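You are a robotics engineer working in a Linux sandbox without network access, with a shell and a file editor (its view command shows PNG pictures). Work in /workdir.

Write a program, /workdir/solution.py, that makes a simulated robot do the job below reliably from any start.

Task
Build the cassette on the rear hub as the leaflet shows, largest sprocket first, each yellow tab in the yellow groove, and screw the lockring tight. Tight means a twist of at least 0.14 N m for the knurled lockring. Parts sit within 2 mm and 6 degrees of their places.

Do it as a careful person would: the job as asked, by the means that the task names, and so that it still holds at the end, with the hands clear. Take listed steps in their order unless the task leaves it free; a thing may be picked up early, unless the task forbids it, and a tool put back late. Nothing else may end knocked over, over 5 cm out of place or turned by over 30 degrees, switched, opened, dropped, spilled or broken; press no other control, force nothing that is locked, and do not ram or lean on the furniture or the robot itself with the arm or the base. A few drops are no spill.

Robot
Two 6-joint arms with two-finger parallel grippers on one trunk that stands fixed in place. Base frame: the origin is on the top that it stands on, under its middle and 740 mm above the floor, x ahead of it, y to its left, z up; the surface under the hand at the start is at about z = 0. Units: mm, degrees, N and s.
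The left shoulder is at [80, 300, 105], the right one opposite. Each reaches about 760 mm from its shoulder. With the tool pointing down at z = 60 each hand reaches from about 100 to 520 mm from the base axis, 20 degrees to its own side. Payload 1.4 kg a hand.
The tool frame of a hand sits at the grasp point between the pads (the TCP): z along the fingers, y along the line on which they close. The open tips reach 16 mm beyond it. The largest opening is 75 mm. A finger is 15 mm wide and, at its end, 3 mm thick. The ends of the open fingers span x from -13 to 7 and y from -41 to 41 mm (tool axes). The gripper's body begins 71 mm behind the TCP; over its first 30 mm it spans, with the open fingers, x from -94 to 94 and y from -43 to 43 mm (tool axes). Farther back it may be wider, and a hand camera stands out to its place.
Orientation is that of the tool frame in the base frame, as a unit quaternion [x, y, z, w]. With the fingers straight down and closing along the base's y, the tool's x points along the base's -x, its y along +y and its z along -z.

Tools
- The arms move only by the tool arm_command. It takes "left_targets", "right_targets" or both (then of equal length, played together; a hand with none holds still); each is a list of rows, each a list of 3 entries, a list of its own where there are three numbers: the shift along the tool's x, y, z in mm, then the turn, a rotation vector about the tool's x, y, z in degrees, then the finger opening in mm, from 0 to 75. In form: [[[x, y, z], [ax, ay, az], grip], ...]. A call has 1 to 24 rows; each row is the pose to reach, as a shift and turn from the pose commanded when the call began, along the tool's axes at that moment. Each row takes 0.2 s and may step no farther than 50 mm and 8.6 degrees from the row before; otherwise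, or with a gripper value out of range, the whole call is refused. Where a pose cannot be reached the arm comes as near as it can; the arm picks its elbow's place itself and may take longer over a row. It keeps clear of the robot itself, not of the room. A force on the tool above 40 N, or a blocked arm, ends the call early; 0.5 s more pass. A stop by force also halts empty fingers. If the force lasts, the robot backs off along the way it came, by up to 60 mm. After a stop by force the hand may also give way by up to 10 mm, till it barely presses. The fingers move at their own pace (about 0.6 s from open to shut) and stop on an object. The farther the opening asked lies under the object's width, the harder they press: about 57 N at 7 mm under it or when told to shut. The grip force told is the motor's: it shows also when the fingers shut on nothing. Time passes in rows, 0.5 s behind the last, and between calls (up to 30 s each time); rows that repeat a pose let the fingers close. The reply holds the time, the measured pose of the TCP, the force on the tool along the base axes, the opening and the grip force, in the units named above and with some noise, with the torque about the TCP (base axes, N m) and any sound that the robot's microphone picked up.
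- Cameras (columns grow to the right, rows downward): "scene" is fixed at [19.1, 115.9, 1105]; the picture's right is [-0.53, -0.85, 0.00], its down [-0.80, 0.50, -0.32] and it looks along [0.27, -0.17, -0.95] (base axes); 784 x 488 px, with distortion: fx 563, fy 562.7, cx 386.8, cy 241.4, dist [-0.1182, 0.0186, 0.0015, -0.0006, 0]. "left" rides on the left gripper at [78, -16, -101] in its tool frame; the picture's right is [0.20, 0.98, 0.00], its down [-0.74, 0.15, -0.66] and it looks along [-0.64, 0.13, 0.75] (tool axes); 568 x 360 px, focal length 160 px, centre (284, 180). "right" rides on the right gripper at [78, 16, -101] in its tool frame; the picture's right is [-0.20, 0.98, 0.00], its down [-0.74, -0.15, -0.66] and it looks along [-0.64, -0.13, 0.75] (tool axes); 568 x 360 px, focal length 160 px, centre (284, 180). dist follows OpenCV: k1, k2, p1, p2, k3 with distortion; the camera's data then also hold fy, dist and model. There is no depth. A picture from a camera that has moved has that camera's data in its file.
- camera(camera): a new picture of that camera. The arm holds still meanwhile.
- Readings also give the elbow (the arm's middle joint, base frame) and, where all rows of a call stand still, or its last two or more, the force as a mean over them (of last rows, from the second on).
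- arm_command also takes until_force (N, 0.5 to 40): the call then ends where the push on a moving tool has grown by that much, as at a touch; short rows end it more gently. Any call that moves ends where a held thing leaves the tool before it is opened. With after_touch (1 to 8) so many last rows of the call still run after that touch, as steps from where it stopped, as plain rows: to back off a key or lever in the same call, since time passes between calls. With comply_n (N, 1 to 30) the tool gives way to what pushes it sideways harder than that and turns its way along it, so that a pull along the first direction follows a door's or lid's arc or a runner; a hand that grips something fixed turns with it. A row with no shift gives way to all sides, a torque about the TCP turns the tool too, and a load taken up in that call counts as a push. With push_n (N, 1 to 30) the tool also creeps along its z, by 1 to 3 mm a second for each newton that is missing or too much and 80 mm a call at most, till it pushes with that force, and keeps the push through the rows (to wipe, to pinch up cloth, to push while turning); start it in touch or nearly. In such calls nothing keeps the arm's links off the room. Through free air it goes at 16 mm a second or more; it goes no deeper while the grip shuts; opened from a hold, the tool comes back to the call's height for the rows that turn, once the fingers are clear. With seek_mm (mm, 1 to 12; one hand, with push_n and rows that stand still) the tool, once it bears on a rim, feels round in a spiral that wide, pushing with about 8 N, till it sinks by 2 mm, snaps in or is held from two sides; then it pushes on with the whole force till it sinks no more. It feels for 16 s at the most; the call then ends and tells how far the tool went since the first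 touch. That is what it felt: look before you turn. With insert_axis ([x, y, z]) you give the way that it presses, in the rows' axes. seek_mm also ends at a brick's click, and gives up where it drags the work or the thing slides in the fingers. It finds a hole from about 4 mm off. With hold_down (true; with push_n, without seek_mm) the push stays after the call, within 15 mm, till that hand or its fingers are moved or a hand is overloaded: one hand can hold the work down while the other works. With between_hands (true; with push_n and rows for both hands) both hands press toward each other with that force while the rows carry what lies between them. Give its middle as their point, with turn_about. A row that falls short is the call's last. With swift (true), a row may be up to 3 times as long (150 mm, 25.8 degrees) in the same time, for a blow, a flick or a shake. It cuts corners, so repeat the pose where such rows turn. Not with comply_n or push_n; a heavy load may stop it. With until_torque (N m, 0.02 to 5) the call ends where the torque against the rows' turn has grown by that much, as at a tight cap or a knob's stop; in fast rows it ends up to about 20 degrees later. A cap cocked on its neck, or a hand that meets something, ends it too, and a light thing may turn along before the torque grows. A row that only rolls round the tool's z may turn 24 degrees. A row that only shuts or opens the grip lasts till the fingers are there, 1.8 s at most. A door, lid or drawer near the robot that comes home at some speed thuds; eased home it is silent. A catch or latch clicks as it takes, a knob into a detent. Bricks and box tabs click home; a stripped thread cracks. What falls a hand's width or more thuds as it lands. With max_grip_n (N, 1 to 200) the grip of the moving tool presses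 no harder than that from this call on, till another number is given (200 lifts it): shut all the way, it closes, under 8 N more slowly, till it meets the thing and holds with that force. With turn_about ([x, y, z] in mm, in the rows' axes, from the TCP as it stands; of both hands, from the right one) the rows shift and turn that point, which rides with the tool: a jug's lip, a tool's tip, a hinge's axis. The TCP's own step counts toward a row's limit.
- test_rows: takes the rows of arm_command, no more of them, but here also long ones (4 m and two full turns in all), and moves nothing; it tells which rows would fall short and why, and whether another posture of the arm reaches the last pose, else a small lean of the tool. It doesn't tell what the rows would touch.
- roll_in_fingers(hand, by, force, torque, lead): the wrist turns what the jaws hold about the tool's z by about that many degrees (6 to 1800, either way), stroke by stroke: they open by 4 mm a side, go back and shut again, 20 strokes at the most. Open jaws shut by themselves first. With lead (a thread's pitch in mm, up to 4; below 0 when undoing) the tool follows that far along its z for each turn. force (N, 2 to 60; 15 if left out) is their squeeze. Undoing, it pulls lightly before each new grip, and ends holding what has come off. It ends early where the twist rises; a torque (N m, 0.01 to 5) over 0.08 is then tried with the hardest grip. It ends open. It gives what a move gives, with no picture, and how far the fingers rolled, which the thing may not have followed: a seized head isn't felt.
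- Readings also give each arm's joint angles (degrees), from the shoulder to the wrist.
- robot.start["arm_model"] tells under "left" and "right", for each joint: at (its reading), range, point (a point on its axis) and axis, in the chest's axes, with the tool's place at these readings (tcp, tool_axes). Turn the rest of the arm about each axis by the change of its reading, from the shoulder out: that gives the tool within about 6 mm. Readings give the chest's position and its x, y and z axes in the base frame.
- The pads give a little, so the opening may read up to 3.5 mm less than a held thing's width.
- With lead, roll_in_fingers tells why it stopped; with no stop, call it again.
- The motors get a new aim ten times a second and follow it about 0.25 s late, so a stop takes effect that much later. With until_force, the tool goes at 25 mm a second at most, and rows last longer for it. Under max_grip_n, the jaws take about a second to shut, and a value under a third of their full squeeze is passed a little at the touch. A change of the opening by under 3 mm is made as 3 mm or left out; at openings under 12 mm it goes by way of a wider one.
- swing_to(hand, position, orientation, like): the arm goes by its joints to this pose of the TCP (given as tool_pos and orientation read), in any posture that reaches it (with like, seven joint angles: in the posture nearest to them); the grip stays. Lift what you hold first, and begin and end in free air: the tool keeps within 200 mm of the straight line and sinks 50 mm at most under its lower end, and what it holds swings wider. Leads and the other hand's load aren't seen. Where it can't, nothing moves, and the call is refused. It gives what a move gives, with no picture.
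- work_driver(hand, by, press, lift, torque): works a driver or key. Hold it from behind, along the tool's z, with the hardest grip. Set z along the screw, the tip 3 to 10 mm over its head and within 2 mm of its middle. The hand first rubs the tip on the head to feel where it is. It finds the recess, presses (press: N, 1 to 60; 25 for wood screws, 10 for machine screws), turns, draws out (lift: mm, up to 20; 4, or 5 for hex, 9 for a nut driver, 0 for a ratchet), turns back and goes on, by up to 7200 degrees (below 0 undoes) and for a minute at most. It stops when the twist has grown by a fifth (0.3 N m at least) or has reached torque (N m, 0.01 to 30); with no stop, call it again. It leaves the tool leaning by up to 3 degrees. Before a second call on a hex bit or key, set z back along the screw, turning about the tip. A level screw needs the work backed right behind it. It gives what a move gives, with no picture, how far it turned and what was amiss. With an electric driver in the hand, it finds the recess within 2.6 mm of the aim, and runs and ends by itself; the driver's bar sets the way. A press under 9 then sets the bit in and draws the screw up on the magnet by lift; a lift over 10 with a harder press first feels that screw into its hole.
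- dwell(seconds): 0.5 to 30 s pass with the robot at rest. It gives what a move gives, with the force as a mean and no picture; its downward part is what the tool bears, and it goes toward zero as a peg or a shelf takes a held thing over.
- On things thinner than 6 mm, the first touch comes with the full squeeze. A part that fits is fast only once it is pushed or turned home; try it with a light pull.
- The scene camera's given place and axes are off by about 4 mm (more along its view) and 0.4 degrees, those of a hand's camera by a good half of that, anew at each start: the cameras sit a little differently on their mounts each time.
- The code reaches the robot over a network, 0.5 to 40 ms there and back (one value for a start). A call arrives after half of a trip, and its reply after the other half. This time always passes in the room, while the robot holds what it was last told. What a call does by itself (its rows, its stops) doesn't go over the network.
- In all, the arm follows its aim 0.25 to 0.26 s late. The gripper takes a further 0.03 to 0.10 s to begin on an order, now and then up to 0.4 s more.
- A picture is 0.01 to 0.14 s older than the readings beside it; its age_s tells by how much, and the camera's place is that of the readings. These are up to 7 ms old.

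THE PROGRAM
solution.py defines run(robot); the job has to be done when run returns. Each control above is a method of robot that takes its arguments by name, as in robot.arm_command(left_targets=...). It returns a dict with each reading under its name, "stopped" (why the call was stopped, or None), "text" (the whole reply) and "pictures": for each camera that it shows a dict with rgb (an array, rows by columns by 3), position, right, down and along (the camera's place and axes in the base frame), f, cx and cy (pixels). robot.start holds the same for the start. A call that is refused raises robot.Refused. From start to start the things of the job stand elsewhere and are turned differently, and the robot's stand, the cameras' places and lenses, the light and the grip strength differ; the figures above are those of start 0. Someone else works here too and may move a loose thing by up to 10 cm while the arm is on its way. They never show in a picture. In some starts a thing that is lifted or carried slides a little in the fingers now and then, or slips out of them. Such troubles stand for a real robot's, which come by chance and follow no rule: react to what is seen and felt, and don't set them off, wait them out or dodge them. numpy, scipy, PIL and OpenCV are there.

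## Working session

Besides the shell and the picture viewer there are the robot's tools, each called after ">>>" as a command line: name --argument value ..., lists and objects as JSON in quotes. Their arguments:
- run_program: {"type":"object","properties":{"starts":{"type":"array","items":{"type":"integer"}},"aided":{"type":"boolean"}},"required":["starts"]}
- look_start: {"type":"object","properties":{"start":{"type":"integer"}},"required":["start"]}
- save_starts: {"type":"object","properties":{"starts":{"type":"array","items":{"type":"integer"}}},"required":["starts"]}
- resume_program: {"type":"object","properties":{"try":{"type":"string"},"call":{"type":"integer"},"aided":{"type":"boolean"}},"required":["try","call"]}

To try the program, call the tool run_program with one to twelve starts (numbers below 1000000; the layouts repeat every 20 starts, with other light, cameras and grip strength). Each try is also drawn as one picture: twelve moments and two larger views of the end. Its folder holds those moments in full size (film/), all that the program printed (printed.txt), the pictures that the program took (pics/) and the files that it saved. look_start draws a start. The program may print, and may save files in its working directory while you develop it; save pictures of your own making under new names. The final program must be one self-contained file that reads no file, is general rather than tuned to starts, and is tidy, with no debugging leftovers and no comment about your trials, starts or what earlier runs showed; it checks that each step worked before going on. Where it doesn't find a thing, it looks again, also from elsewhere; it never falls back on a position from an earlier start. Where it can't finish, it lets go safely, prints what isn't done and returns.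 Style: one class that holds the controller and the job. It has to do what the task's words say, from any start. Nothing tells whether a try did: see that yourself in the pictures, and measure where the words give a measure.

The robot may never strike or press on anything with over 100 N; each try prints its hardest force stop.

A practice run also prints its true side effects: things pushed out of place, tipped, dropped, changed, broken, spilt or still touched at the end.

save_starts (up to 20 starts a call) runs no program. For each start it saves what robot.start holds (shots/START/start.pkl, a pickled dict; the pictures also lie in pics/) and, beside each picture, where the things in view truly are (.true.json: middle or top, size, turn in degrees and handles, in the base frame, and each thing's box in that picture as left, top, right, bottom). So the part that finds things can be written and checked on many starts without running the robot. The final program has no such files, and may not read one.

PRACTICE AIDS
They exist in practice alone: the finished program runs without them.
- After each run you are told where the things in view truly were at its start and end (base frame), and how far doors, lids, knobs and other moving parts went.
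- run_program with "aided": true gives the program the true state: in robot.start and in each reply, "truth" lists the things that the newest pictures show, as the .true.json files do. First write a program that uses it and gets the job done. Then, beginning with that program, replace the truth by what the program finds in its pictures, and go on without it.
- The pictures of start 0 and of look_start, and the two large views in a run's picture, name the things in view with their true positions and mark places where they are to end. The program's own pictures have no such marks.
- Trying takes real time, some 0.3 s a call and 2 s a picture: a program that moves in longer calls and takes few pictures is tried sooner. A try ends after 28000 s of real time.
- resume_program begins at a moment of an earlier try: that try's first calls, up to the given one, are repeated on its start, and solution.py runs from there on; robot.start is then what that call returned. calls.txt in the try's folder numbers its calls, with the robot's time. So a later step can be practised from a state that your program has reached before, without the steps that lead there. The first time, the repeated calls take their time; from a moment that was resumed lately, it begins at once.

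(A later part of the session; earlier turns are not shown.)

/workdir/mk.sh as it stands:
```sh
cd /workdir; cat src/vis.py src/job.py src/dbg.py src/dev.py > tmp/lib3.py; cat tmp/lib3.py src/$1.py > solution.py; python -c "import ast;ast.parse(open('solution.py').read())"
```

```bash
cd /workdir; sed -n 420,530p src/job.py; cat src/dbg.py src/dev.py src/y2.py; cat tmp/b.py tmp/l.py tmp/s.py
```

```text
        arm.hold, arm.held_width = arm.taken, arm.width
        self.go(arm, pose(z=15) @ self.tool(arm), step=5)

    def top(self, plan):
        """The frame on top of the splines whose x points to the side that the part is tipped to."""
        return self.hub.M @ pose(az=plan.turn)

    def underside(self, plan):
        """The middle of the held part's underside, in the tool."""
        return plan.arm.hold @ plan.frame @ pose(z=-plan.part.thick)

    def over(self, plan, out, across, z, tilt, yaw=0):
        """The tool's pose that puts the held part there."""
        return self.top(plan) @ pose(out, across, z, ay=tilt) @ pose(az=yaw) @ inv(self.underside(plan))

    def where(self, plan):
        return six(inv(self.top(plan)) @ self.tool(plan.arm) @ self.underside(plan))

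    def guide(self, plan, keys, step=1.5):
        return self.follow(plan.arm, chain([self.over(plan, *key) for key in keys], step, 2), free=False)

    def press(self, plan, across, *keys):
        """Lead the held part through these places (z, tilt, yaw) while it bears inwards, aside and down with these forces."""
        arm, q, path = plan.arm, plan.arm.q, []
        for z, tilt, yaw, *force in keys:
            q = solve(arm, self.over(plan, 0, across, z, tilt, yaw), q, offset=arm.offset)[0]
            lever = np.degrees(forward(arm, q + arm.offset, self.underside(plan))[1][:3]) / 1000
            path.append(q - self.top(plan)[:3, :3] @ force @ lever / STIFFNESS)
        return self.play(arm, path, free=False)

    def hook(self, plan, across):
        """Lower the tipped part till its bore's low side is outside the splines, pull that side against them, and level it."""
        arm, tilt = plan.arm, plan.tilt
        q = solve(arm, self.over(plan, 1 + tilt / 10, across, 1, tilt), arm.q, offset=arm.offset)[0] + arm.offset
        lift = np.eye(6)[1] / forward(arm, q, self.underside(plan))[1][2, 1]
        start = forward(arm, q + (3 + tilt / 5) * lift, self.underside(plan))[0]
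        self.go(arm, start @ inv(self.underside(plan)), step=4)
        self.look(arm, self.hub)
        self.settle(arm, start, self.underside(plan), (1, .6, 2, 2, 2, 1.2))
        self.note('start', plan.part, self.where(plan))
        self.play(arm, [arm.q - lift * (self.where(plan)[2] + 1) * k / 4 for k in range(1, 5)], free=False)
        self.note('down', plan.part, self.where(plan)[:3])
        self.press(plan, across, *np.linspace((0, tilt, 0, 0, 0, .5), (0, tilt, 0, 3.5, 0, 1.5), 4))
        self.press(plan, across, *[(0, tilt, 2 * s, 3.5, 2.5 * s, 1.5) for s in (1, 1, -1, -1, .6, .6, -.6, 0)])
        if plan.wide:
            self.press(plan, across, *np.linspace((0, tilt, 0, 3.5, 0, 1.5), (0, np.clip(3.3 * plan.below + .5, 6, 8.5), 0, 4, 0, 1.5), 6))
        else:
            self.press(plan, across, *np.linspace((0, tilt, 0, 3, 0, 1.5), (-2, 0, 0, 2, 0, 1.5), 6), (-4, 0, 0, 0, 0, 2), (-5, 0, 0, 0, 0, 2))
        self.look(arm, self.hub)
        self.note('hooked', plan.part, self.where(plan))
        return self.where(plan)

    def mount(self, part, plan):
        arm, across = plan.arm, 0
        self.travel(arm, self.over(plan, 0, 0, 32, plan.tilt))
        self.look(arm, self.hub)
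        self.go(arm, self.over(plan, 1, 0, 14, plan.tilt), step=10)
        for _ in range(5):
            out, aside, z, roll, tilt, _ = self.hook(plan, across)
            if (z < 2.2 and abs(out) < 1.5 and abs(aside) < 2 and abs(roll) < 4) if plan.wide else z < -2:
                break
            across = np.clip(across - .6 * aside, -1.5, 1.5)
            self.guide(plan, [(out, aside, z, tilt), (1, aside, 7, plan.tilt)], 3)
        else:
            raise Trouble('hook')
        floor = part.seat - part.thick + plan.below
        if not plan.wide and floor < z - 3:
            self.go(arm, self.over(plan, 0, aside, floor + 1, 0), step=4, free=False)
        self.jaws(arm, arm.width + 9)
        self.go(arm, raised(self.tool(arm), self.hub.M[2, 3] + 22), step=8)
        self.stack.append(part)
        self.look(arm, self.hub)
        self.note('released', part, plan)

    def fetch(self, part):
        if part.M is None:
            x, y = getattr(part, 'last', self.hub.M)[:2, 3]
            places = [(x - 40, y)] + [(self.hub.M[0, 3] + dx, self.hub.M[1, 3] + dy) for dx in (30, -60) for dy in (-190, 190, -300, 300)]
            if not self.survey([part], places, 80):
                raise Trouble('lost')
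        plan = self.plan(part)
        self.note('plan', part, plan)
        self.pick(part, plan)
        return plan

    def build(self):
        self.find_all()
        self.proceed()

    def proceed(self):
        for part in self.parts[len(self.stack):-1]:
            seat = (self.stack[-1].seat if self.stack else SHOULDER) + part.thick
            if part.kind == 'spacer':
                spacers = [other for other in self.parts if other.kind == 'spacer' and other not in self.stack]
                part = min(spacers, key=lambda other: -other.M[1, 3] if other.M is not None else 1e9)
            part.seat = seat
            for _ in range(6):
                try:
                    self.mount(part, self.fetch(part))
                    break
                except Trouble as trouble:
                    print(trouble)
                    if str(trouble) in ('hook', 'lost', 'not seated'):
                        raise
            else:
                raise Trouble('gave up')

    def note(self, *what):
        pass
import pickle, json, glob, time
np.set_printoptions(suppress=True,linewidth=200,precision=2)
def draw(v,M,mod,sc=4,pad=40,gamma=1,im=None):
    im=cv2.resize((255*(v.image/255)**gamma).astype(np.uint8),None,fx=sc,fy=sc,interpolation=cv2.INTER_CUBIC)
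    u0=outline(v,M,mod)[1]; fr=sample(v.free,u0[None])[0]>.99; uv=(u0+.5)*sc-.5
    for u,f in zip(uv.clip(-9999,9999),fr): cv2.circle(im,tuple(int(round(k)) for k in u),1,(255,0,255) if f else (0,120,255),-1)
    a=np.maximum(uv.min(0).astype(int)-pad,0); b=np.maximum(uv.max(0).astype(int)+pad,a+10)
    return im[a[1]:b[1],a[0]:b[0]]
def mont(ims,cols,out='tmp/a.png'):
    H=max(i.shape[0] for i in ims);W=max(i.shape[1] for i in ims)
    ims=[cv2.copyMakeBorder(i,0,H-i.shape[0],0,W-i.shape[1],0) for i in ims]
    while len(ims)%cols: ims.append(ims[0]*0)
    cv2.imwrite(out,np.vstack([np.hstack(ims[i:i+cols]) for i in range(0,len(ims),cols)])[:,:,::-1])
def picfile(p):
    d=json.load(open(p[:-4]+'.json')); d['rgb']=cv2.imread(p)[:,:,::-1].copy(); return d
NAME={28:'twenty eight',26:'twenty six',24:'twenty four',22:'twenty two',20:'twenty tooth',18:'eighteen',16:'sixteen',14:'fourteen',12:'twelve'}
def truename(t): return NAME[int(t.name[:2])] if t.kind=='sprocket' else dict(spacer='cassette spacer',lockring='knurled',hub='rear hub')[t.kind]
def logview(e):
    im=e['rgb'].astype(np.float32)
    return Bag(image=im,log=np.log(cv2.GaussianBlur(im,(0,0),.6)+12),free=e['free'].astype(np.float32),f=159.7,c=np.array([283.5,179.5]),pose=e['pose'])

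class Counted:
    def __init__(s,r,n=0): s.r=r; s.n=n; s.start=r.start; s.Refused=r.Refused; s.last=r.start; s.truth={}; s.calls=[]
    def __getattr__(s,k):
        f=getattr(s.r,k)
        def g(**kw):
            s.n+=1
            if s.n>4000: raise RuntimeError('too many calls')
            r=f(**kw)
            if k not in('camera','test_rows'):
                s.last=r
                if 'out of reach' in r['text']: print('  SHORT',s.n,[l for l in r['text'].split('\n') if 'out of reach' in l][0][50:200])
                if r['stopped']: print('  STOP',s.n,r['stopped'])
            t=r.get('truth')
            if t: s.truth=t
            return r
        return g
def flat(x): return ' '.join('%.1f'%v for v in np.ravel(x))
class Dev(Cassette):
    verbose=0
    def __init__(s,robot):
        s.log=[]; s.moves=[]; s.fits=[]; super().__init__(robot)
    def true(s,t):
        T=s.robot.truth; T=T.get('things',[]) if isinstance(T,dict) else T
        T=[x for x in T if x['name'].startswith(truename(t))]
        if t.kind=='spacer' or t.kind=='lockring': T=sorted(T,key=lambda x:-x['centre'][2])[:1]
        return [(x['centre'],x['yaw'],x['tilt']) for x in T]
    def command(s,arm,aims,**o):
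        q=arm.motors; r=super().command(arm,aims,**o); s.moves.append((s.robot.n,arm.side,q,np.array(aims),arm.motors,arm.width,s.robot.last[arm.side+'_ft_force'],arm.torque)); return r
    def note(s,what,a,*m):
        n=s.robot.n
        if what=='picture':
            s.fits=[]; v=m[0]
            s.log.append(dict(n=n,tag='',side=a.side,rgb=v.image.astype(np.uint8),free=v.free>.5,pose0=v.pose,q=a.q,motors=a.motors,offset0=a.offset,mount=a.mount,width=a.width,truth=s.robot.truth,fits=s.fits))
        elif what=='looked':
            s.log[-1].update(pose=m[0].pose,offset=a.offset,held=a.held and a.held.name,hold=a.held and a.hold,taken=a.held and a.taken,things=[(t.name,t.M) for t in s.things],stack=[(t.name,t.seat) for t in s.stack],doubt=np.sqrt(np.diag(s.doubt)))
            if s.verbose: print('  look',n,len(s.log)-1,a.side[0],flat(gap(m[0].pose,s.log[-1]['pose0'])),'|',*['%s %.2f/%.0f'%(k[:3],f['score'],f['surprise']) for k,f in s.fits])
        elif what=='fit': s.fits.append((a.name,{k:v for k,v in vars(m[0]).items()}))
        elif what=='held':
            s.fits.append(('held',vars(m[0]))); s.fits.append(('slid',vars(m[1])))
        elif what=='candidate':
            if s.verbose>1 and m[1].score>.45: print('   cand',a.name[:3],flat(m[0][:2,3]),'%.2f %.2f'%(m[1].score,m[2]))
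        elif what=='plan':
            p=m[0]; print('#',n,a.name,p and (p.arm.side,p.lean,round(p.turn)),flat(a.M[:3,3])); s.save('%d'%len(s.stack))
        elif what=='gripped':
            p=m[0]; s.log[-1]['tag']='grip '+a.name[:3]; print(' gripped w%.1f/%.1f'%(p.arm.width,p.width),flat(gap(s.tool(p.arm)@inv(p.grip),a.M)[[0,1,5]]),'tips',flat(m[1]),end=';')
        elif what=='released': s.log[-1]['tag']='rel '+a.name[:3]; print(' released',len(s.log)-1,s.true(a),'want %.1f'%(140.8+a.seat-a.thick/2)); s.check(a)
        else: print(' '+what,*[flat(x) if isinstance(x,np.ndarray) else x for x in m],end=';')
    def check(s,a):
        t=s.true(a)
        if t and abs(t[0][0][2]-(140.8+a.seat-a.thick/2))>1.6: raise Trouble('not seated')
    def dump(s):
        for e in s.log:
            if e['rgb'].ndim==3: e['rgb']=cv2.imencode('.png',e['rgb'])[1]; e['free']=np.packbits(e['free'])
        pickle.dump(dict(log=s.log,moves=s.moves,arms=[{k:v for k,v in vars(a).items() if k!='held'} for a in s.arms]),open('log.pkl','wb'))
    def save(s,tag):
        d={k:x for k,x in vars(s).items() if k not in('robot','log','moves','fits')}
        class P(pickle.Pickler):
            def persistent_id(_,o):
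                if isinstance(o,Bag):
                    if id(o) not in ids: ids[id(o)]=len(bags); bags.append(o)
                    return ids[id(o)]
        ids={};bags=[]
        with open('ck_%s.pkl'%tag,'wb') as f:
            P(f).dump((d,s.robot.n)); k=0
            while k<len(bags): P(f).dump(vars(bags[k])); k+=1
def resume(robot,run,tag,start='*'):
    bags={}
    class U(pickle.Unpickler):
        def persistent_load(_,k): return bags.setdefault(k,Bag())
    with open(glob.glob('/workdir/runs/%03d_start%s/ck_%s.pkl'%(run,start,tag))[0],'rb') as f:
        d,n=U(f).load(); k=0
        while k<len(bags): vars(bags[k]).update(U(f).load()); k+=1
    c=Dev.__new__(Dev); vars(c).update(d); c.robot=Counted(robot,n); c.log=[]; c.moves=[]; c.fits=[]; return c
def loadlog(run,start='*'):
    D=pickle.load(open(glob.glob('/workdir/runs/%03d_start%s/log.pkl'%(run,start))[0],'rb'))
    for e in D['log']: e['rgb']=cv2.imdecode(e['rgb'],1); e['free']=np.unpackbits(e['free']).reshape(360,568)
    return D
def run(robot):
    c=Dev(Counted(robot)); c.verbose=0
    try: c.build(); c.save('end')
    except Trouble as e: print('TROUBLE',e)
    finally: c.dump()
import sys; sys.path.insert(0,'tmp')
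from lib3 import *
# b.py run:start ... : believed minus true place of the held part near the hub, in camera-bearing axes
for a in sys.argv[1:]:
    L=loadlog(*[int(x) for x in a.split(':')])['log']; R={}
    for i,e in enumerate(L):
        if not e['held']: continue
        T=e['truth']; T=T.get('things',[]) if isinstance(T,dict) else T
        t=sprocket(int(e['held'][:2]),4.3 if e['held'][:2]=='12' else 1.8) if e['held'][0].isdigit() else spacer() if e['held']=='spacer' else lockring()
        c=[x['centre'] for x in T if x['name'].startswith(truename(t))]; H=e['things'][0][1]
        h=[[50*round(H[0,3]/50)+.3,50*round((H[1,3]+130)/50)-130-.2]]
        if not c or not h: continue
        c=np.array(max(c,key=lambda p:p[2]))-[*np.mean(h,0)[:2],140.8]
        P=e['pose']@inv(e['mount'])@e['hold']; b=apply(P,[0,0,-t.thick/2])-H[:3,3]
        if b[2]>15: continue
        cam=bearing(e['pose'][:3,3]-H[:3,3]); R.setdefault((e['side'],'wide' if t.radius>36 else 'od'),[]).append(pose(az=-cam)[:3,:3]@(b-c))
    for k,v in R.items(): print(a,k,len(v),'mean',np.mean(v,0),'sd',np.std(v,0))
import sys; sys.path.insert(0,'tmp')
from lib3 import *
# l.py run start a:b  -> moves and looks by call number
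D=loadlog(int(sys.argv[1]),sys.argv[2]); a,b=map(int,sys.argv[3].split(':')); out=[]
for n,side,q0,aims,q,w,F,T in D['moves']:
    if a<=n<b: out.append((n,'%d %s rows%d q %s | aim-q %s w%.1f F %s'%(n,side[0],len(aims),flat(q),flat(aims[-1]-q),w,flat(F))))
for i,e in enumerate(D['log']):
    if a<=e['n']<b: out.append((e['n'],'%d LOOK %d d %s | %s'%(e['n'],i,flat(gap(e['pose'],e['pose0'])),' '.join('%s %.2f/%.0f'%(k[:4],f['score'],f['surprise']) for k,f in e['fits']))))
for n,s in sorted(out): print(s)
import sys; sys.path.insert(0,'tmp')
from lib3 import *
# s.py run start idx,idx|a:b|tagprefix [scale] [box] [cols]
L=loadlog(int(sys.argv[1]),sys.argv[2])['log']; A=sys.argv[3:]
ids=range(*map(int,A[0].split(':'))) if ':' in A[0] else [i for i,e in enumerate(L) if e['tag'].startswith(A[0])] if A[0][0].isalpha() else [int(i) for i in A[0].split(',')]
sc=float(A[1]) if len(A)>1 else 2; b=[int(x) for x in (A[2] if len(A)>2 else '170,50,400,240').split(',')]
ims=[]
for i in ids:
    if i>=len(L): break
    im=cv2.resize(L[i]['rgb'][b[1]:b[3],b[0]:b[2]],None,fx=sc,fy=sc,interpolation=cv2.INTER_CUBIC); im=(255*(im/255)**.75).astype(np.uint8); cv2.putText(im,'%d %s'%(i,L[i]['tag']),(3,14),0,.5,(255,0,255),1); ims.append(im)
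mont(ims,int(A[3]) if len(A)>3 else 4)
```

View /workdir/start0/pics/000_scene.png

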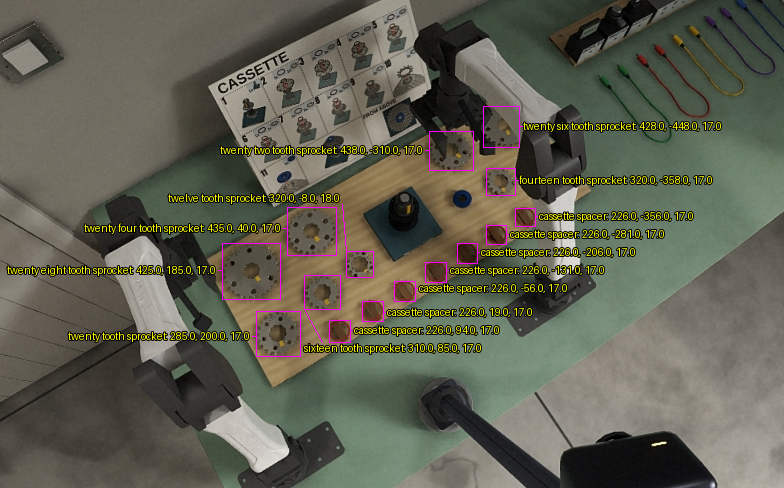

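```bash
cd /workdir; sh mk.sh y2
```

```text
(no output)
```

>>> run_program --starts '[2,0]' --aided true

```text
start 2: the program ran to its end; ended at 524 s after 402 calls; force stops 0; side effects: cog is still touched; picture: runs/038_start2/film.png
truly, at the start (base frame, mm): twenty eight tooth sprocket middle [425.0, 335.0, 17.0], turned -82.0 degrees; cassette spacer middle [226.0, 244.0, 17.0], turned -90.0 degrees; twenty six tooth sprocket middle [428.0, -298.0, 17.0], turned -104.0 degrees; cassette spacer middle [226.0, 169.0, 17.0], turned -90.0 degrees; twenty four tooth sprocket middle [435.0, 190.0, 17.0], turned -85.0 degrees; cassette spacer middle [226.0, 94.0, 17.0], turned -90.0 degrees; twenty two tooth sprocket middle [438.0, -160.0, 17.0], turned -73.0 degrees; cassette spacer middle [226.0, 19.0, 17.0], turned -90.0 degrees; twenty tooth sprocket middle [285.0, 350.0, 17.0], turned -99.0 degrees; cassette spacer middle [226.0, -56.0, 17.0], turned -90.0 degrees; eighteen tooth sprocket middle [295.0, -315.0, 17.0], turned -78.0 degrees; cassette spacer middle [226.0, -131.0, 17.0], turned -90.0 degrees; sixteen tooth sprocket middle [310.0, 235.0, 17.0], turned -96.0 degrees; cassette spacer middle [226.0, -206.0, 17.0], turned -90.0 degrees; fourteen tooth sprocket middle [320.0, -208.0, 17.0], turned -106.0 degrees; twelve tooth sprocket middle [320.0, 142.0, 18.0], turned -80.0 degrees
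truly, at the end (base frame, mm): twenty eight tooth sprocket middle [351.0, 20.0, 106.0], turned -90.0 degrees; twenty six tooth sprocket middle [351.0, 20.0, 110.0], turned -90.0 degrees; twenty four tooth sprocket middle [351.0, 20.0, 115.0], turned -90.0 degrees; twenty two tooth sprocket middle [351.0, 20.0, 119.0], turned -90.0 degrees; twenty tooth sprocket middle [351.0, 22.0, 148.0], turned -89.0 degrees; cassette spacer middle [226.0, -56.0, 17.0], turned -90.0 degrees; eighteen tooth sprocket middle [295.0, -315.0, 17.0], turned -78.0 degrees; cassette spacer middle [226.0, -131.0, 17.0], turned -90.0 degrees; sixteen tooth sprocket middle [310.0, 235.0, 17.0], turned -96.0 degrees; cassette spacer middle [226.0, -206.0, 17.0], turned -90.0 degrees; fourteen tooth sprocket middle [320.0, -208.0, 17.0], turned -106.0 degrees; twelve tooth sprocket middle [320.0, 142.0, 18.0], turned -80.0 degrees; knurled lockring middle [287.0, -101.0, 15.0], turned -19.0 degrees; rear hub middle [351.0, 20.0, 79.0], turned -90.0 degrees; cassette board middle [350.0, 20.0, 8.0], turned -90.0 degrees; cassette leaflet middle [625.0, 20.0, 133.0], turned -90.0 degrees
23.9 -304.3 17.8
 gripped w37.8/39.1 -1.8 -1.2 1.1 tips -1.5 -1.5; start 2.3 0.3 7.7 -1.4 21.0 -0.1; down 3.1 0.6 2.3; hooked -1.3 1.5 2.3 -0.3 5.1 -0.1; start 3.8 -0.0 8.3 -1.0 20.7 -0.1; down 2.0 -0.7 3.3; hooked -1.1 1.3 1.8 0.3 5.9 -0.2; released 39 [([350.0, 20.0, 110.0], -90.0, 0)] want 110.3
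# 150 spacer ('left', 14, -44) 224.7 167.7 18.5
 gripped w39.6/40.5 -0.9 0.0 0.5 tips -2.2 -2.3; start 2.4 0.5 5.7 0.1 14.9 -0.2; down 1.8 0.8 0.3; hooked 0.5 0.2 -6.6 0.7 0.1 0.1; released 47 [([350.0, 19.0, 112.0], -98.0, 0)] want 112.5
# 178 24-tooth sprocket ('left', 14, 12) 434.7 184.6 17.8
 gripped w33.8/35.0 -1.5 2.3 -0.6 tips -1.6 -1.6; start 2.4 -0.7 6.4 0.5 20.6 0.5; down 2.4 -0.0 0.5; hooked -0.3 -0.3 0.7 0.2 6.2 -0.1; released 55 [([351.0, 20.0, 115.0], -90.0, 0)] want 114.6
# 208 spacer ('left', 14, -44) 223.8 92.8 18.5
 gripped w39.6/40.5 -0.5 -0.1 0.2 tips -2.4 -2.6; start 2.7 0.1 7.8 0.2 14.0 -0.1; down 1.4 0.4 0.1; hooked -0.0 0.0 -11.2 -0.2 0.4 0.4; released 63 [([350.0, 19.0, 117.0], -86.0, 0)] want 116.8
# 241 22-tooth sprocket ('right', 14, -12) 434.1 -166.9 17.8
 gripped w29.5/31.0 -0.8 -2.3 1.8 tips -2.0 -2.2; start 3.3 1.2 7.0 -0.4 20.0 -0.2; down 1.8 1.0 1.0; hooked -1.0 0.5 1.6 -1.1 7.6 -0.1; released 71 [([351.0, 20.0, 119.0], -90.0, 0)] want 118.9
 test left hand would fall short: row 2 (row 2: the arm would meet the other arm; short by 22.0 mm and 3.0 degrees; another posture of the arm reaches the last pose);# 280 spacer ('left', 20, -44) 223.4 17.1 18.5
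 gripped w39.6/40.5 1.0 -0.2 0.2 tips -2.2 -2.5; start 4.2 -0.1 7.8 0.1 14.4 -0.2; down 4.0 0.1 1.1; hooked 0.0 0.4 -7.1 -0.4 -0.0 0.1; released 79 [([350.0, 20.0, 121.0], -121.0, 0)] want 121.1
# 308 20-tooth sprocket ('left', 14, 12) 287.4 346.1 17.8
 gripped w25.6/26.9 -0.8 2.8 -2.2 tips -2.4 -2.4;  STOP 322 stopped in row 3 (left hand): the held thing left the tool; the commanded pose is now the measured one
it slipped out of the fingers
# 326 20-tooth sprocket ('left', 14, 12) 293.8 342.6 17.8
 gripped w25.6/26.9 -0.9 2.6 -1.7 tips -1.7 -1.6; start 3.9 -0.8 8.3 1.3 19.8 0.0; down 3.4 -0.7 4.0; hooked -5.3 -1.5 3.0 1.7 5.5 -0.2; start 3.6 0.3 10.1 0.9 21.2 0.3; down 3.1 0.3 1.4; hooked -5.4 -1.6 1.9 1.6 5.4 0.4; start 3.1 1.4 8.2 1.3 20.4 0.4; down 2.4 2.5 3.0; hooked -7.6 -0.1 3.1 0.4 7.4 0.7; start 3.1 1.0 8.2 1.3 20.1 0.1; down 2.3 1.5 2.3; hooked -2.7 -0.2 1.6 -0.1 6.2 0.7; start 2.9 0.9 7.5 1.4 20.1 0.2; down 2.7 0.7 0.9; hooked -2.3 -1.1 1.7 -0.2 6.0 0.6;hook
TROUBLE hook

start 0: the program ran to its end; ended at 122 s after 79 calls; force stops 0; side effects: none; picture: runs/038_start0/film.png
truly, at the start (base frame, mm): twenty eight tooth sprocket middle [425.0, 185.0, 17.0], turned -82.0 degrees; cassette spacer middle [226.0, 94.0, 17.0], turned -90.0 degrees; twenty six tooth sprocket middle [428.0, -448.0, 17.0], turned -104.0 degrees; cassette spacer middle [226.0, 19.0, 17.0], turned -90.0 degrees; twenty four tooth sprocket middle [435.0, 40.0, 17.0], turned -85.0 degrees; cassette spacer middle [226.0, -56.0, 17.0], turned -90.0 degrees; twenty two tooth sprocket middle [438.0, -310.0, 17.0], turned -73.0 degrees; cassette spacer middle [226.0, -131.0, 17.0], turned -90.0 degrees; twenty tooth sprocket middle [285.0, 200.0, 17.0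], turned -99.0 degrees; cassette spacer middle [226.0, -206.0, 17.0], turned -90.0 degrees; eighteen tooth sprocket middle [295.0, -465.0, 17.0], turned -78.0 degrees; cassette spacer middle [226.0, -281.0, 17.0], turned -90.0 degrees; sixteen tooth sprocket middle [310.0, 85.0, 17.0], turned -96.0 degrees; cassette spacer middle [226.0, -356.0, 17.0], turned -90.0 degrees; fourteen tooth sprocket middle [320.0, -358.0, 17.0], turned -106.0 degrees; twelve tooth sprocket middle [320.0, -8.0, 18.0], turned -80.0 degrees
truly, at the end (base frame, mm): twenty eight tooth sprocket middle [355.0, -132.0, 138.0], turned -98.0 degrees; cassette spacer middle [226.0, 94.0, 17.0], turned -90.0 degrees; twenty six tooth sprocket middle [428.0, -448.0, 17.0], turned -104.0 degrees; cassette spacer middle [226.0, 19.0, 17.0], turned -90.0 degrees; twenty four tooth sprocket middle [435.0, 40.0, 17.0], turned -85.0 degrees; cassette spacer middle [226.0, -56.0, 17.0], turned -90.0 degrees; twenty two tooth sprocket middle [438.0, -310.0, 17.0], turned -73.0 degrees; cassette spacer middle [226.0, -131.0, 17.0], turned -90.0 degrees; twenty tooth sprocket middle [285.0, 200.0, 17.0], turned -99.0 degrees; cassette spacer middle [226.0, -206.0, 17.0], turned -90.0 degrees; eighteen tooth sprocket middle [295.0, -465.0, 17.0], turned -78.0 degrees; cassette spacer middle [226.0, -281.0, 17.0], turned -90.0 degrees; cassette spacer middle [226.0, -356.0, 17.0], turned -90.0 degrees; fourteen tooth sprocket middle [320.0, -358.0, 17.0], turned -106.0 degrees; twelve tooth sprocket middle [320.0, -8.0, 18.0], turned -80.0 degrees; knurled lockring middle [329.0, -265.0, 15.0], turned 87.0 degrees
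# 29 28-tooth sprocket ('left', 34, 24) 425.7 176.9 17.8
 gripped w41.8/43.2 -1.2 1.0 -0.9 tips -0.7 -0.6; start 2.4 -0.1 7.3 0.1 19.5 0.2; down 2.6 -0.7 0.7; hooked 1.0 -2.2 0.6 0.7 5.4 -0.7; start 2.8 1.2 7.2 1.0 19.7 0.1; down 3.7 2.1 3.4; hooked 0.9 0.2 1.0 -0.9 5.2 -0.2; released 17 [([355.0, -132.0, 138.0], -98.0, 32)] want 106.0
not seated
TROUBLE not seated
```

```bash
cd /workdir; head -c 1500 runs/038_start2/printed.txt; echo; python tmp/b.py 38:2 38:0; python tmp/l.py 38 0 29:80; python tmp/s.py 38 0 9:18 2 150,30,420,260 3
```

```text
# 37 28-tooth sprocket ('left', 14, 12) 426.4 331.1 17.8
 gripped w41.8/43.2 -1.6 2.0 -0.2 tips -1.9 -1.9; start 3.7 -1.2 7.1 0.7 20.8 0.1; down 3.4 -1.6 1.5; hooked 0.7 -1.0 1.4 -0.2 6.4 0.1; released 17 [([350.0, 20.0, 106.0], -90.0, 0)] want 106.0
# 64 spacer ('left', 14, -44) 225.8 243.1 18.5
 gripped w39.6/40.5 -0.1 -0.0 1.0 tips -1.2 -1.5;the grip was not good
# 76 spacer ('left', 14, -44) 226.1 244.2 18.5
 gripped w39.6/40.5 0.1 -0.0 0.4 tips -1.4 -1.6; start 3.3 0.7 6.6 -0.0 13.9 -0.5; down 2.4 0.3 1.6; hooked -0.2 0.6 -7.5 0.7 0.5 0.8; released 29 [([350.0, 20.0, 108.0], -147.0, 0)] want 108.2
# 106 26-tooth sprocket ('right', 14, -12) 423.9 -304.3 17.8
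 gripped w37.8/39.1 -1.8 -1.2 1.1 tips -1.5 -1.5; start 2.3 0.3 7.7 -1.4 21.0 -0.1; down 3.1 0.6 2.3; hooked -1.3 1.5 2.3 -0.3 5.1 -0.1; start 3.8 -0.0 8.3 -1.0 20.7 -0.1; down 2.0 -0.7 3.3; hooked -1.1 1.3 1.8 0.3 5.9 -0.2; released 39 [([350.0, 20.0, 110.0], -90.0, 0)] want 110.3
# 150 spacer ('left', 14, -44) 224.7 167.7 18.5
 gripped w39.6/40.5 -0.9 0.0 0.5 tips -2.2 -2.3; start 2.4 0.5 5.7 0.1 14.9 -0.2; down 1.8 0.8 0.3; hooked 0.5 0.2 -6.6 0.7 0.1 0.1; released 47 [([350.0, 19.0, 112.0], -98.0, 0)] want 112.5
# 178 24-tooth sprocket ('left', 14, 12) 434.7 184.6 17.8
 gripped w33.8/35.0 -1.5 2.3 -0.6 tips -1.6 -1.6; start 2.4 -0.7 6.4 0.5 20.6 0.5; down 2.4 -0.0 0.5; hooked -0.3 -0.3 0.7 0.2 6.2 -0.1; released 55 [([351.0, 20.0, 115.0], -90.0, 0)] want 114.6
# 208 spacer ('left', 14, -44) 223.8 92.8 18.5
 grippe
38:2 ('left', 'wide') 14 mean [ 0.07  0.45 -0.27] sd [0.42 0.39 0.57]
38:2 ('left', 'od') 8 mean [ 0.28 -0.29  0.76] sd [0.37 0.23 1.32]
38:2 ('right', 'wide') 6 mean [1.1  0.43 0.61] sd [0.5  0.35 0.3 ]
38:0 ('left', 'wide') 4 mean [1.52 0.2  0.54] sd [0.56 0.28 0.14]
30 l rows15 q 6.9 17.3 96.6 43.6 64.7 -45.5 | aim-q -0.2 0.8 0.5 -0.5 -0.3 -0.1 w55.9 F -0.1 -0.6 0.5
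31 LOOK 8 d 4.1 -0.1 1.0 -0.3 -0.0 0.2 | 28-t 0.85/1 24-t 0.57/0 16-t 0.72/1 12-t 0.64/0
32 l rows5 q 7.4 19.1 104.6 34.1 65.2 -45.0 | aim-q 0.4 0.4 0.4 -0.3 0.4 0.4 w55.9 F -0.9 1.0 1.2
33 LOOK 9 d 0.3 0.5 0.4 0.0 -0.0 0.1 | 28-t 0.71/0
34 l rows2 q 7.8 19.3 106.1 32.2 65.3 -45.2 | aim-q 0.3 0.7 0.4 -0.4 0.4 -0.1 w55.9 F 0.5 0.5 1.4
35 LOOK 10 d -0.4 -1.2 0.3 0.0 0.1 -0.1 | 28-t 0.66/3
36 l rows3 q 7.2 19.3 106.2 31.8 65.4 -45.1 | aim-q -0.2 0.7 -0.3 -0.2 -0.0 0.1 w55.9 F -1.1 0.0 1.1
37 l rows1 q 7.2 19.3 106.1 31.9 65.4 -45.2 | aim-q 0.0 -0.1 -0.2 -0.1 0.0 0.2 w55.9 F -1.0 -1.0 -0.3
38 l rows6 q 7.2 19.3 106.1 31.9 65.3 -45.1 | aim-q 0.0 -0.1 -0.2 -0.2 0.2 0.1 w41.8 F 0.6 -0.6 -0.2
39 LOOK 11 d -0.1 0.2 0.0 0.1 0.0 0.0 | 28-t 0.65/3
40 l rows4 q 7.2 18.6 103.9 35.2 65.2 -45.3 | aim-q 0.1 -1.1 -0.9 0.2 0.1 0.3 w41.8 F 0.4 0.3 -2.4
41 l rows21 q 58.6 37.7 43.0 63.0 101.9 -18.7 | aim-q -0.0 -1.2 0.9 -1.0 0.3 0.0 w41.8 F 2.8 -2.0 0.7
42 LOOK 12 d -0.4 0.8 -0.6 0.4 0.4 -0.6 | held 0.46/1 slid 0.47/0 hub 0.90/0
43 l rows4 q 57.9 35.1 52.6 56.0 102.4 -18.6 | aim-q -0.3 -1.0 -0.4 -0.6 0.4 0.2 w41.8 F 1.3 -2.3 -0.5
44 l rows1 q 58.3 33.4 56.7 52.9 102.4 -18.5 | aim-q 0.3 -1.2 0.2 -1.0 0.6 0.3 w40.7 F 1.5 -1.8 0.1
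45 LOOK 13 d 2.2 0.1 -2.5 -0.1 -0.1 -0.1 | held 0.53/4 slid 0.54/1 hub 0.86/3 18-t 0.56/0 spac 0.90/0
46 l rows3 q 59.0 32.9 56.9 53.0 104.6 -16.4 | aim-q 0.4 -1.2 -0.5 -0.5 0.5 0.6 w40.7 F -0.8 1.8 -2.8
47 l rows3 q 58.9 32.8 57.0 52.8 104.5 -15.9 | aim-q 0.1 -1.2 -0.4 -0.9 0.6 0.5 w40.7 F -0.4 -0.6 -1.5
48 l rows1 q 58.8 32.9 56.9 53.1 104.6 -15.8 | aim-q -0.0 -0.4 -0.2 -0.7 0.1 0.1 w40.7 F 1.2 -0.8 -1.7
49 l rows3 q 58.9 32.8 56.9 52.9 104.6 -15.8 | aim-q -0.1 -1.3 -0.2 -1.0 0.2 0.1 w40.7 F -0.2 -0.8 -2.3
50 l rows1 q 58.9 32.8 57.0 53.1 104.6 -15.9 | aim-q -0.0 -0.3 -0.4 -0.7 0.2 0.2 w40.7 F -0.9 2.0 -3.0
51 l rows3 q 58.9 32.7 57.1 52.8 104.6 -15.6 | aim-q 0.0 -1.3 -0.3 -1.1 0.1 0.2 w40.7 F 0.1 -1.3 -2.0
52 l rows1 q 58.8 32.8 57.0 53.0 104.6 -15.7 | aim-q 0.0 -0.4 -0.2 -0.7 0.2 0.2 w40.7 F -0.4 2.2 -2.8
53 l rows3 q 58.8 32.8 57.0 53.0 104.6 -15.5 | aim-q 0.0 -1.3 -0.2 -1.3 0.2 0.3 w40.7 F 0.3 -0.9 -1.0
54 l rows3 q 58.8 32.7 57.2 52.5 104.6 -15.7 | aim-q -0.1 -1.2 -0.5 -0.8 -0.3 -0.1 w40.7 F 0.7 -0.6 0.1
55 l rows1 q 58.9 32.8 57.0 52.5 104.6 -15.7 | aim-q -0.1 -0.4 -0.1 -0.6 0.1 0.1 w40.7 F 0.8 -0.6 -0.4
56 l rows4 q 58.8 33.4 57.2 52.7 104.6 -15.7 | aim-q 0.1 0.9 -0.5 -0.7 0.2 0.2 w40.7 F 0.1 1.8 0.1
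57 l rows4 q 58.5 32.5 59.1 51.2 104.7 -16.2 | aim-q -1.5 -0.7 0.9 -1.5 2.7 -1.1 w40.7 F -2.8 -3.2 2.0
58 l rows8 q 58.4 32.4 59.3 51.0 104.2 -16.6 | aim-q -1.4 1.2 0.7 -1.3 3.2 -0.8 w40.7 F -1.6 -2.5 7.1
59 l rows6 q 52.8 36.3 52.1 57.3 89.9 -12.9 | aim-q -1.4 1.3 -1.0 -0.5 2.9 -0.3 w40.7 F -4.7 1.2 -0.4
60 LOOK 14 d -4.1 -2.0 1.3 -0.2 0.3 -0.6 | held 0.51/5 slid 0.53/1 hub 1.00/2
61 l rows8 q 58.6 33.4 56.4 53.6 104.4 -15.7 | aim-q 0.3 -1.2 0.1 -0.9 1.5 -0.4 w40.7 F 1.1 -3.2 0.7
62 l rows1 q 59.0 33.2 56.9 52.9 105.5 -15.7 | aim-q 0.1 -1.3 0.1 -1.3 0.7 -0.2 w40.7 F 0.3 -1.6 -0.6
63 LOOK 15 d 2.3 1.3 -0.6 0.3 -0.2 0.4 | held 0.51/5 slid 0.51/1 hub 0.82/2 spac 0.95/0 18-t 0.58/1
64 l rows3 q 59.0 33.1 56.7 53.0 105.2 -15.8 | aim-q -0.0 -1.6 -0.1 -1.8 -0.6 0.2 w40.7 F -1.1 3.2 -3.3
65 l rows3 q 58.9 32.9 56.5 52.2 104.6 -15.7 | aim-q 0.1 -1.3 -0.2 -1.0 -0.3 0.3 w40.7 F 1.0 -3.0 -0.3
66 l rows3 q 58.8 33.0 56.7 52.3 105.1 -15.7 | aim-q 0.0 0.6 -0.6 0.1 0.3 0.1 w40.7 F -1.0 2.1 -1.7
67 l rows3 q 58.7 33.0 56.7 53.0 104.6 -15.6 | aim-q -0.0 -0.4 -0.4 -0.3 -0.2 -0.0 w40.7 F -1.0 1.5 -2.0
68 l rows3 q 58.7 32.9 56.6 52.4 105.0 -15.6 | aim-q -0.1 -0.4 -0.4 -1.1 0.3 0.0 w40.7 F 0.8 -0.3 -1.1
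69 l rows3 q 58.8 33.0 56.6 53.1 104.7 -15.7 | aim-q -0.1 -0.5 -0.3 -0.5 -0.3 0.1 w40.7 F 0.8 0.2 -1.0
70 l rows3 q 58.7 32.9 56.8 52.4 104.9 -15.6 | aim-q 0.0 -0.3 -0.5 -1.0 0.3 0.0 w40.7 F 0.5 -2.2 0.4
71 l rows1 q 58.7 32.9 57.0 52.3 104.9 -15.8 | aim-q -0.1 -0.4 -0.6 -0.6 0.1 0.2 w40.7 F 1.4 -2.3 -0.2
72 l rows4 q 58.7 33.1 57.5 51.7 104.6 -15.6 | aim-q -0.1 1.3 -0.9 -0.2 0.3 -0.2 w40.7 F -1.4 1.2 0.3
73 l rows4 q 58.5 34.1 55.5 53.4 104.5 -15.8 | aim-q -1.6 0.8 0.6 -1.1 3.1 -1.5 w40.7 F -6.2 1.8 -0.2
74 l rows8 q 58.2 32.9 57.9 51.6 103.8 -16.3 | aim-q -1.4 2.1 -0.5 -0.3 3.8 -1.0 w40.7 F -3.7 -1.4 3.4
75 l rows6 q 52.8 38.0 48.9 59.4 90.0 -12.7 | aim-q -1.6 1.2 -0.8 -0.7 3.0 -0.7 w40.7 F -5.9 1.9 -1.5
76 LOOK 16 d -2.7 -1.6 0.8 -0.2 0.1 -0.3 | held 0.49/4 slid 0.51/1 hub 1.00/1 spac 0.92/0
77 l rows4 q 51.4 37.9 49.1 58.5 92.2 -13.0 | aim-q -0.2 1.3 -1.0 0.3 0.8 -0.4 w49.8 F -0.6 0.2 0.4
78 l rows5 q 51.4 40.0 40.7 63.5 92.2 -12.9 | aim-q -0.0 0.7 -0.2 0.2 0.1 -0.0 w49.8 F -2.0 2.4 -2.0
79 LOOK 17 d 3.2 1.6 -0.6 0.1 -0.3 0.4 | hub 0.55/6 26-t 0.49/1 14-t 0.37/1
```

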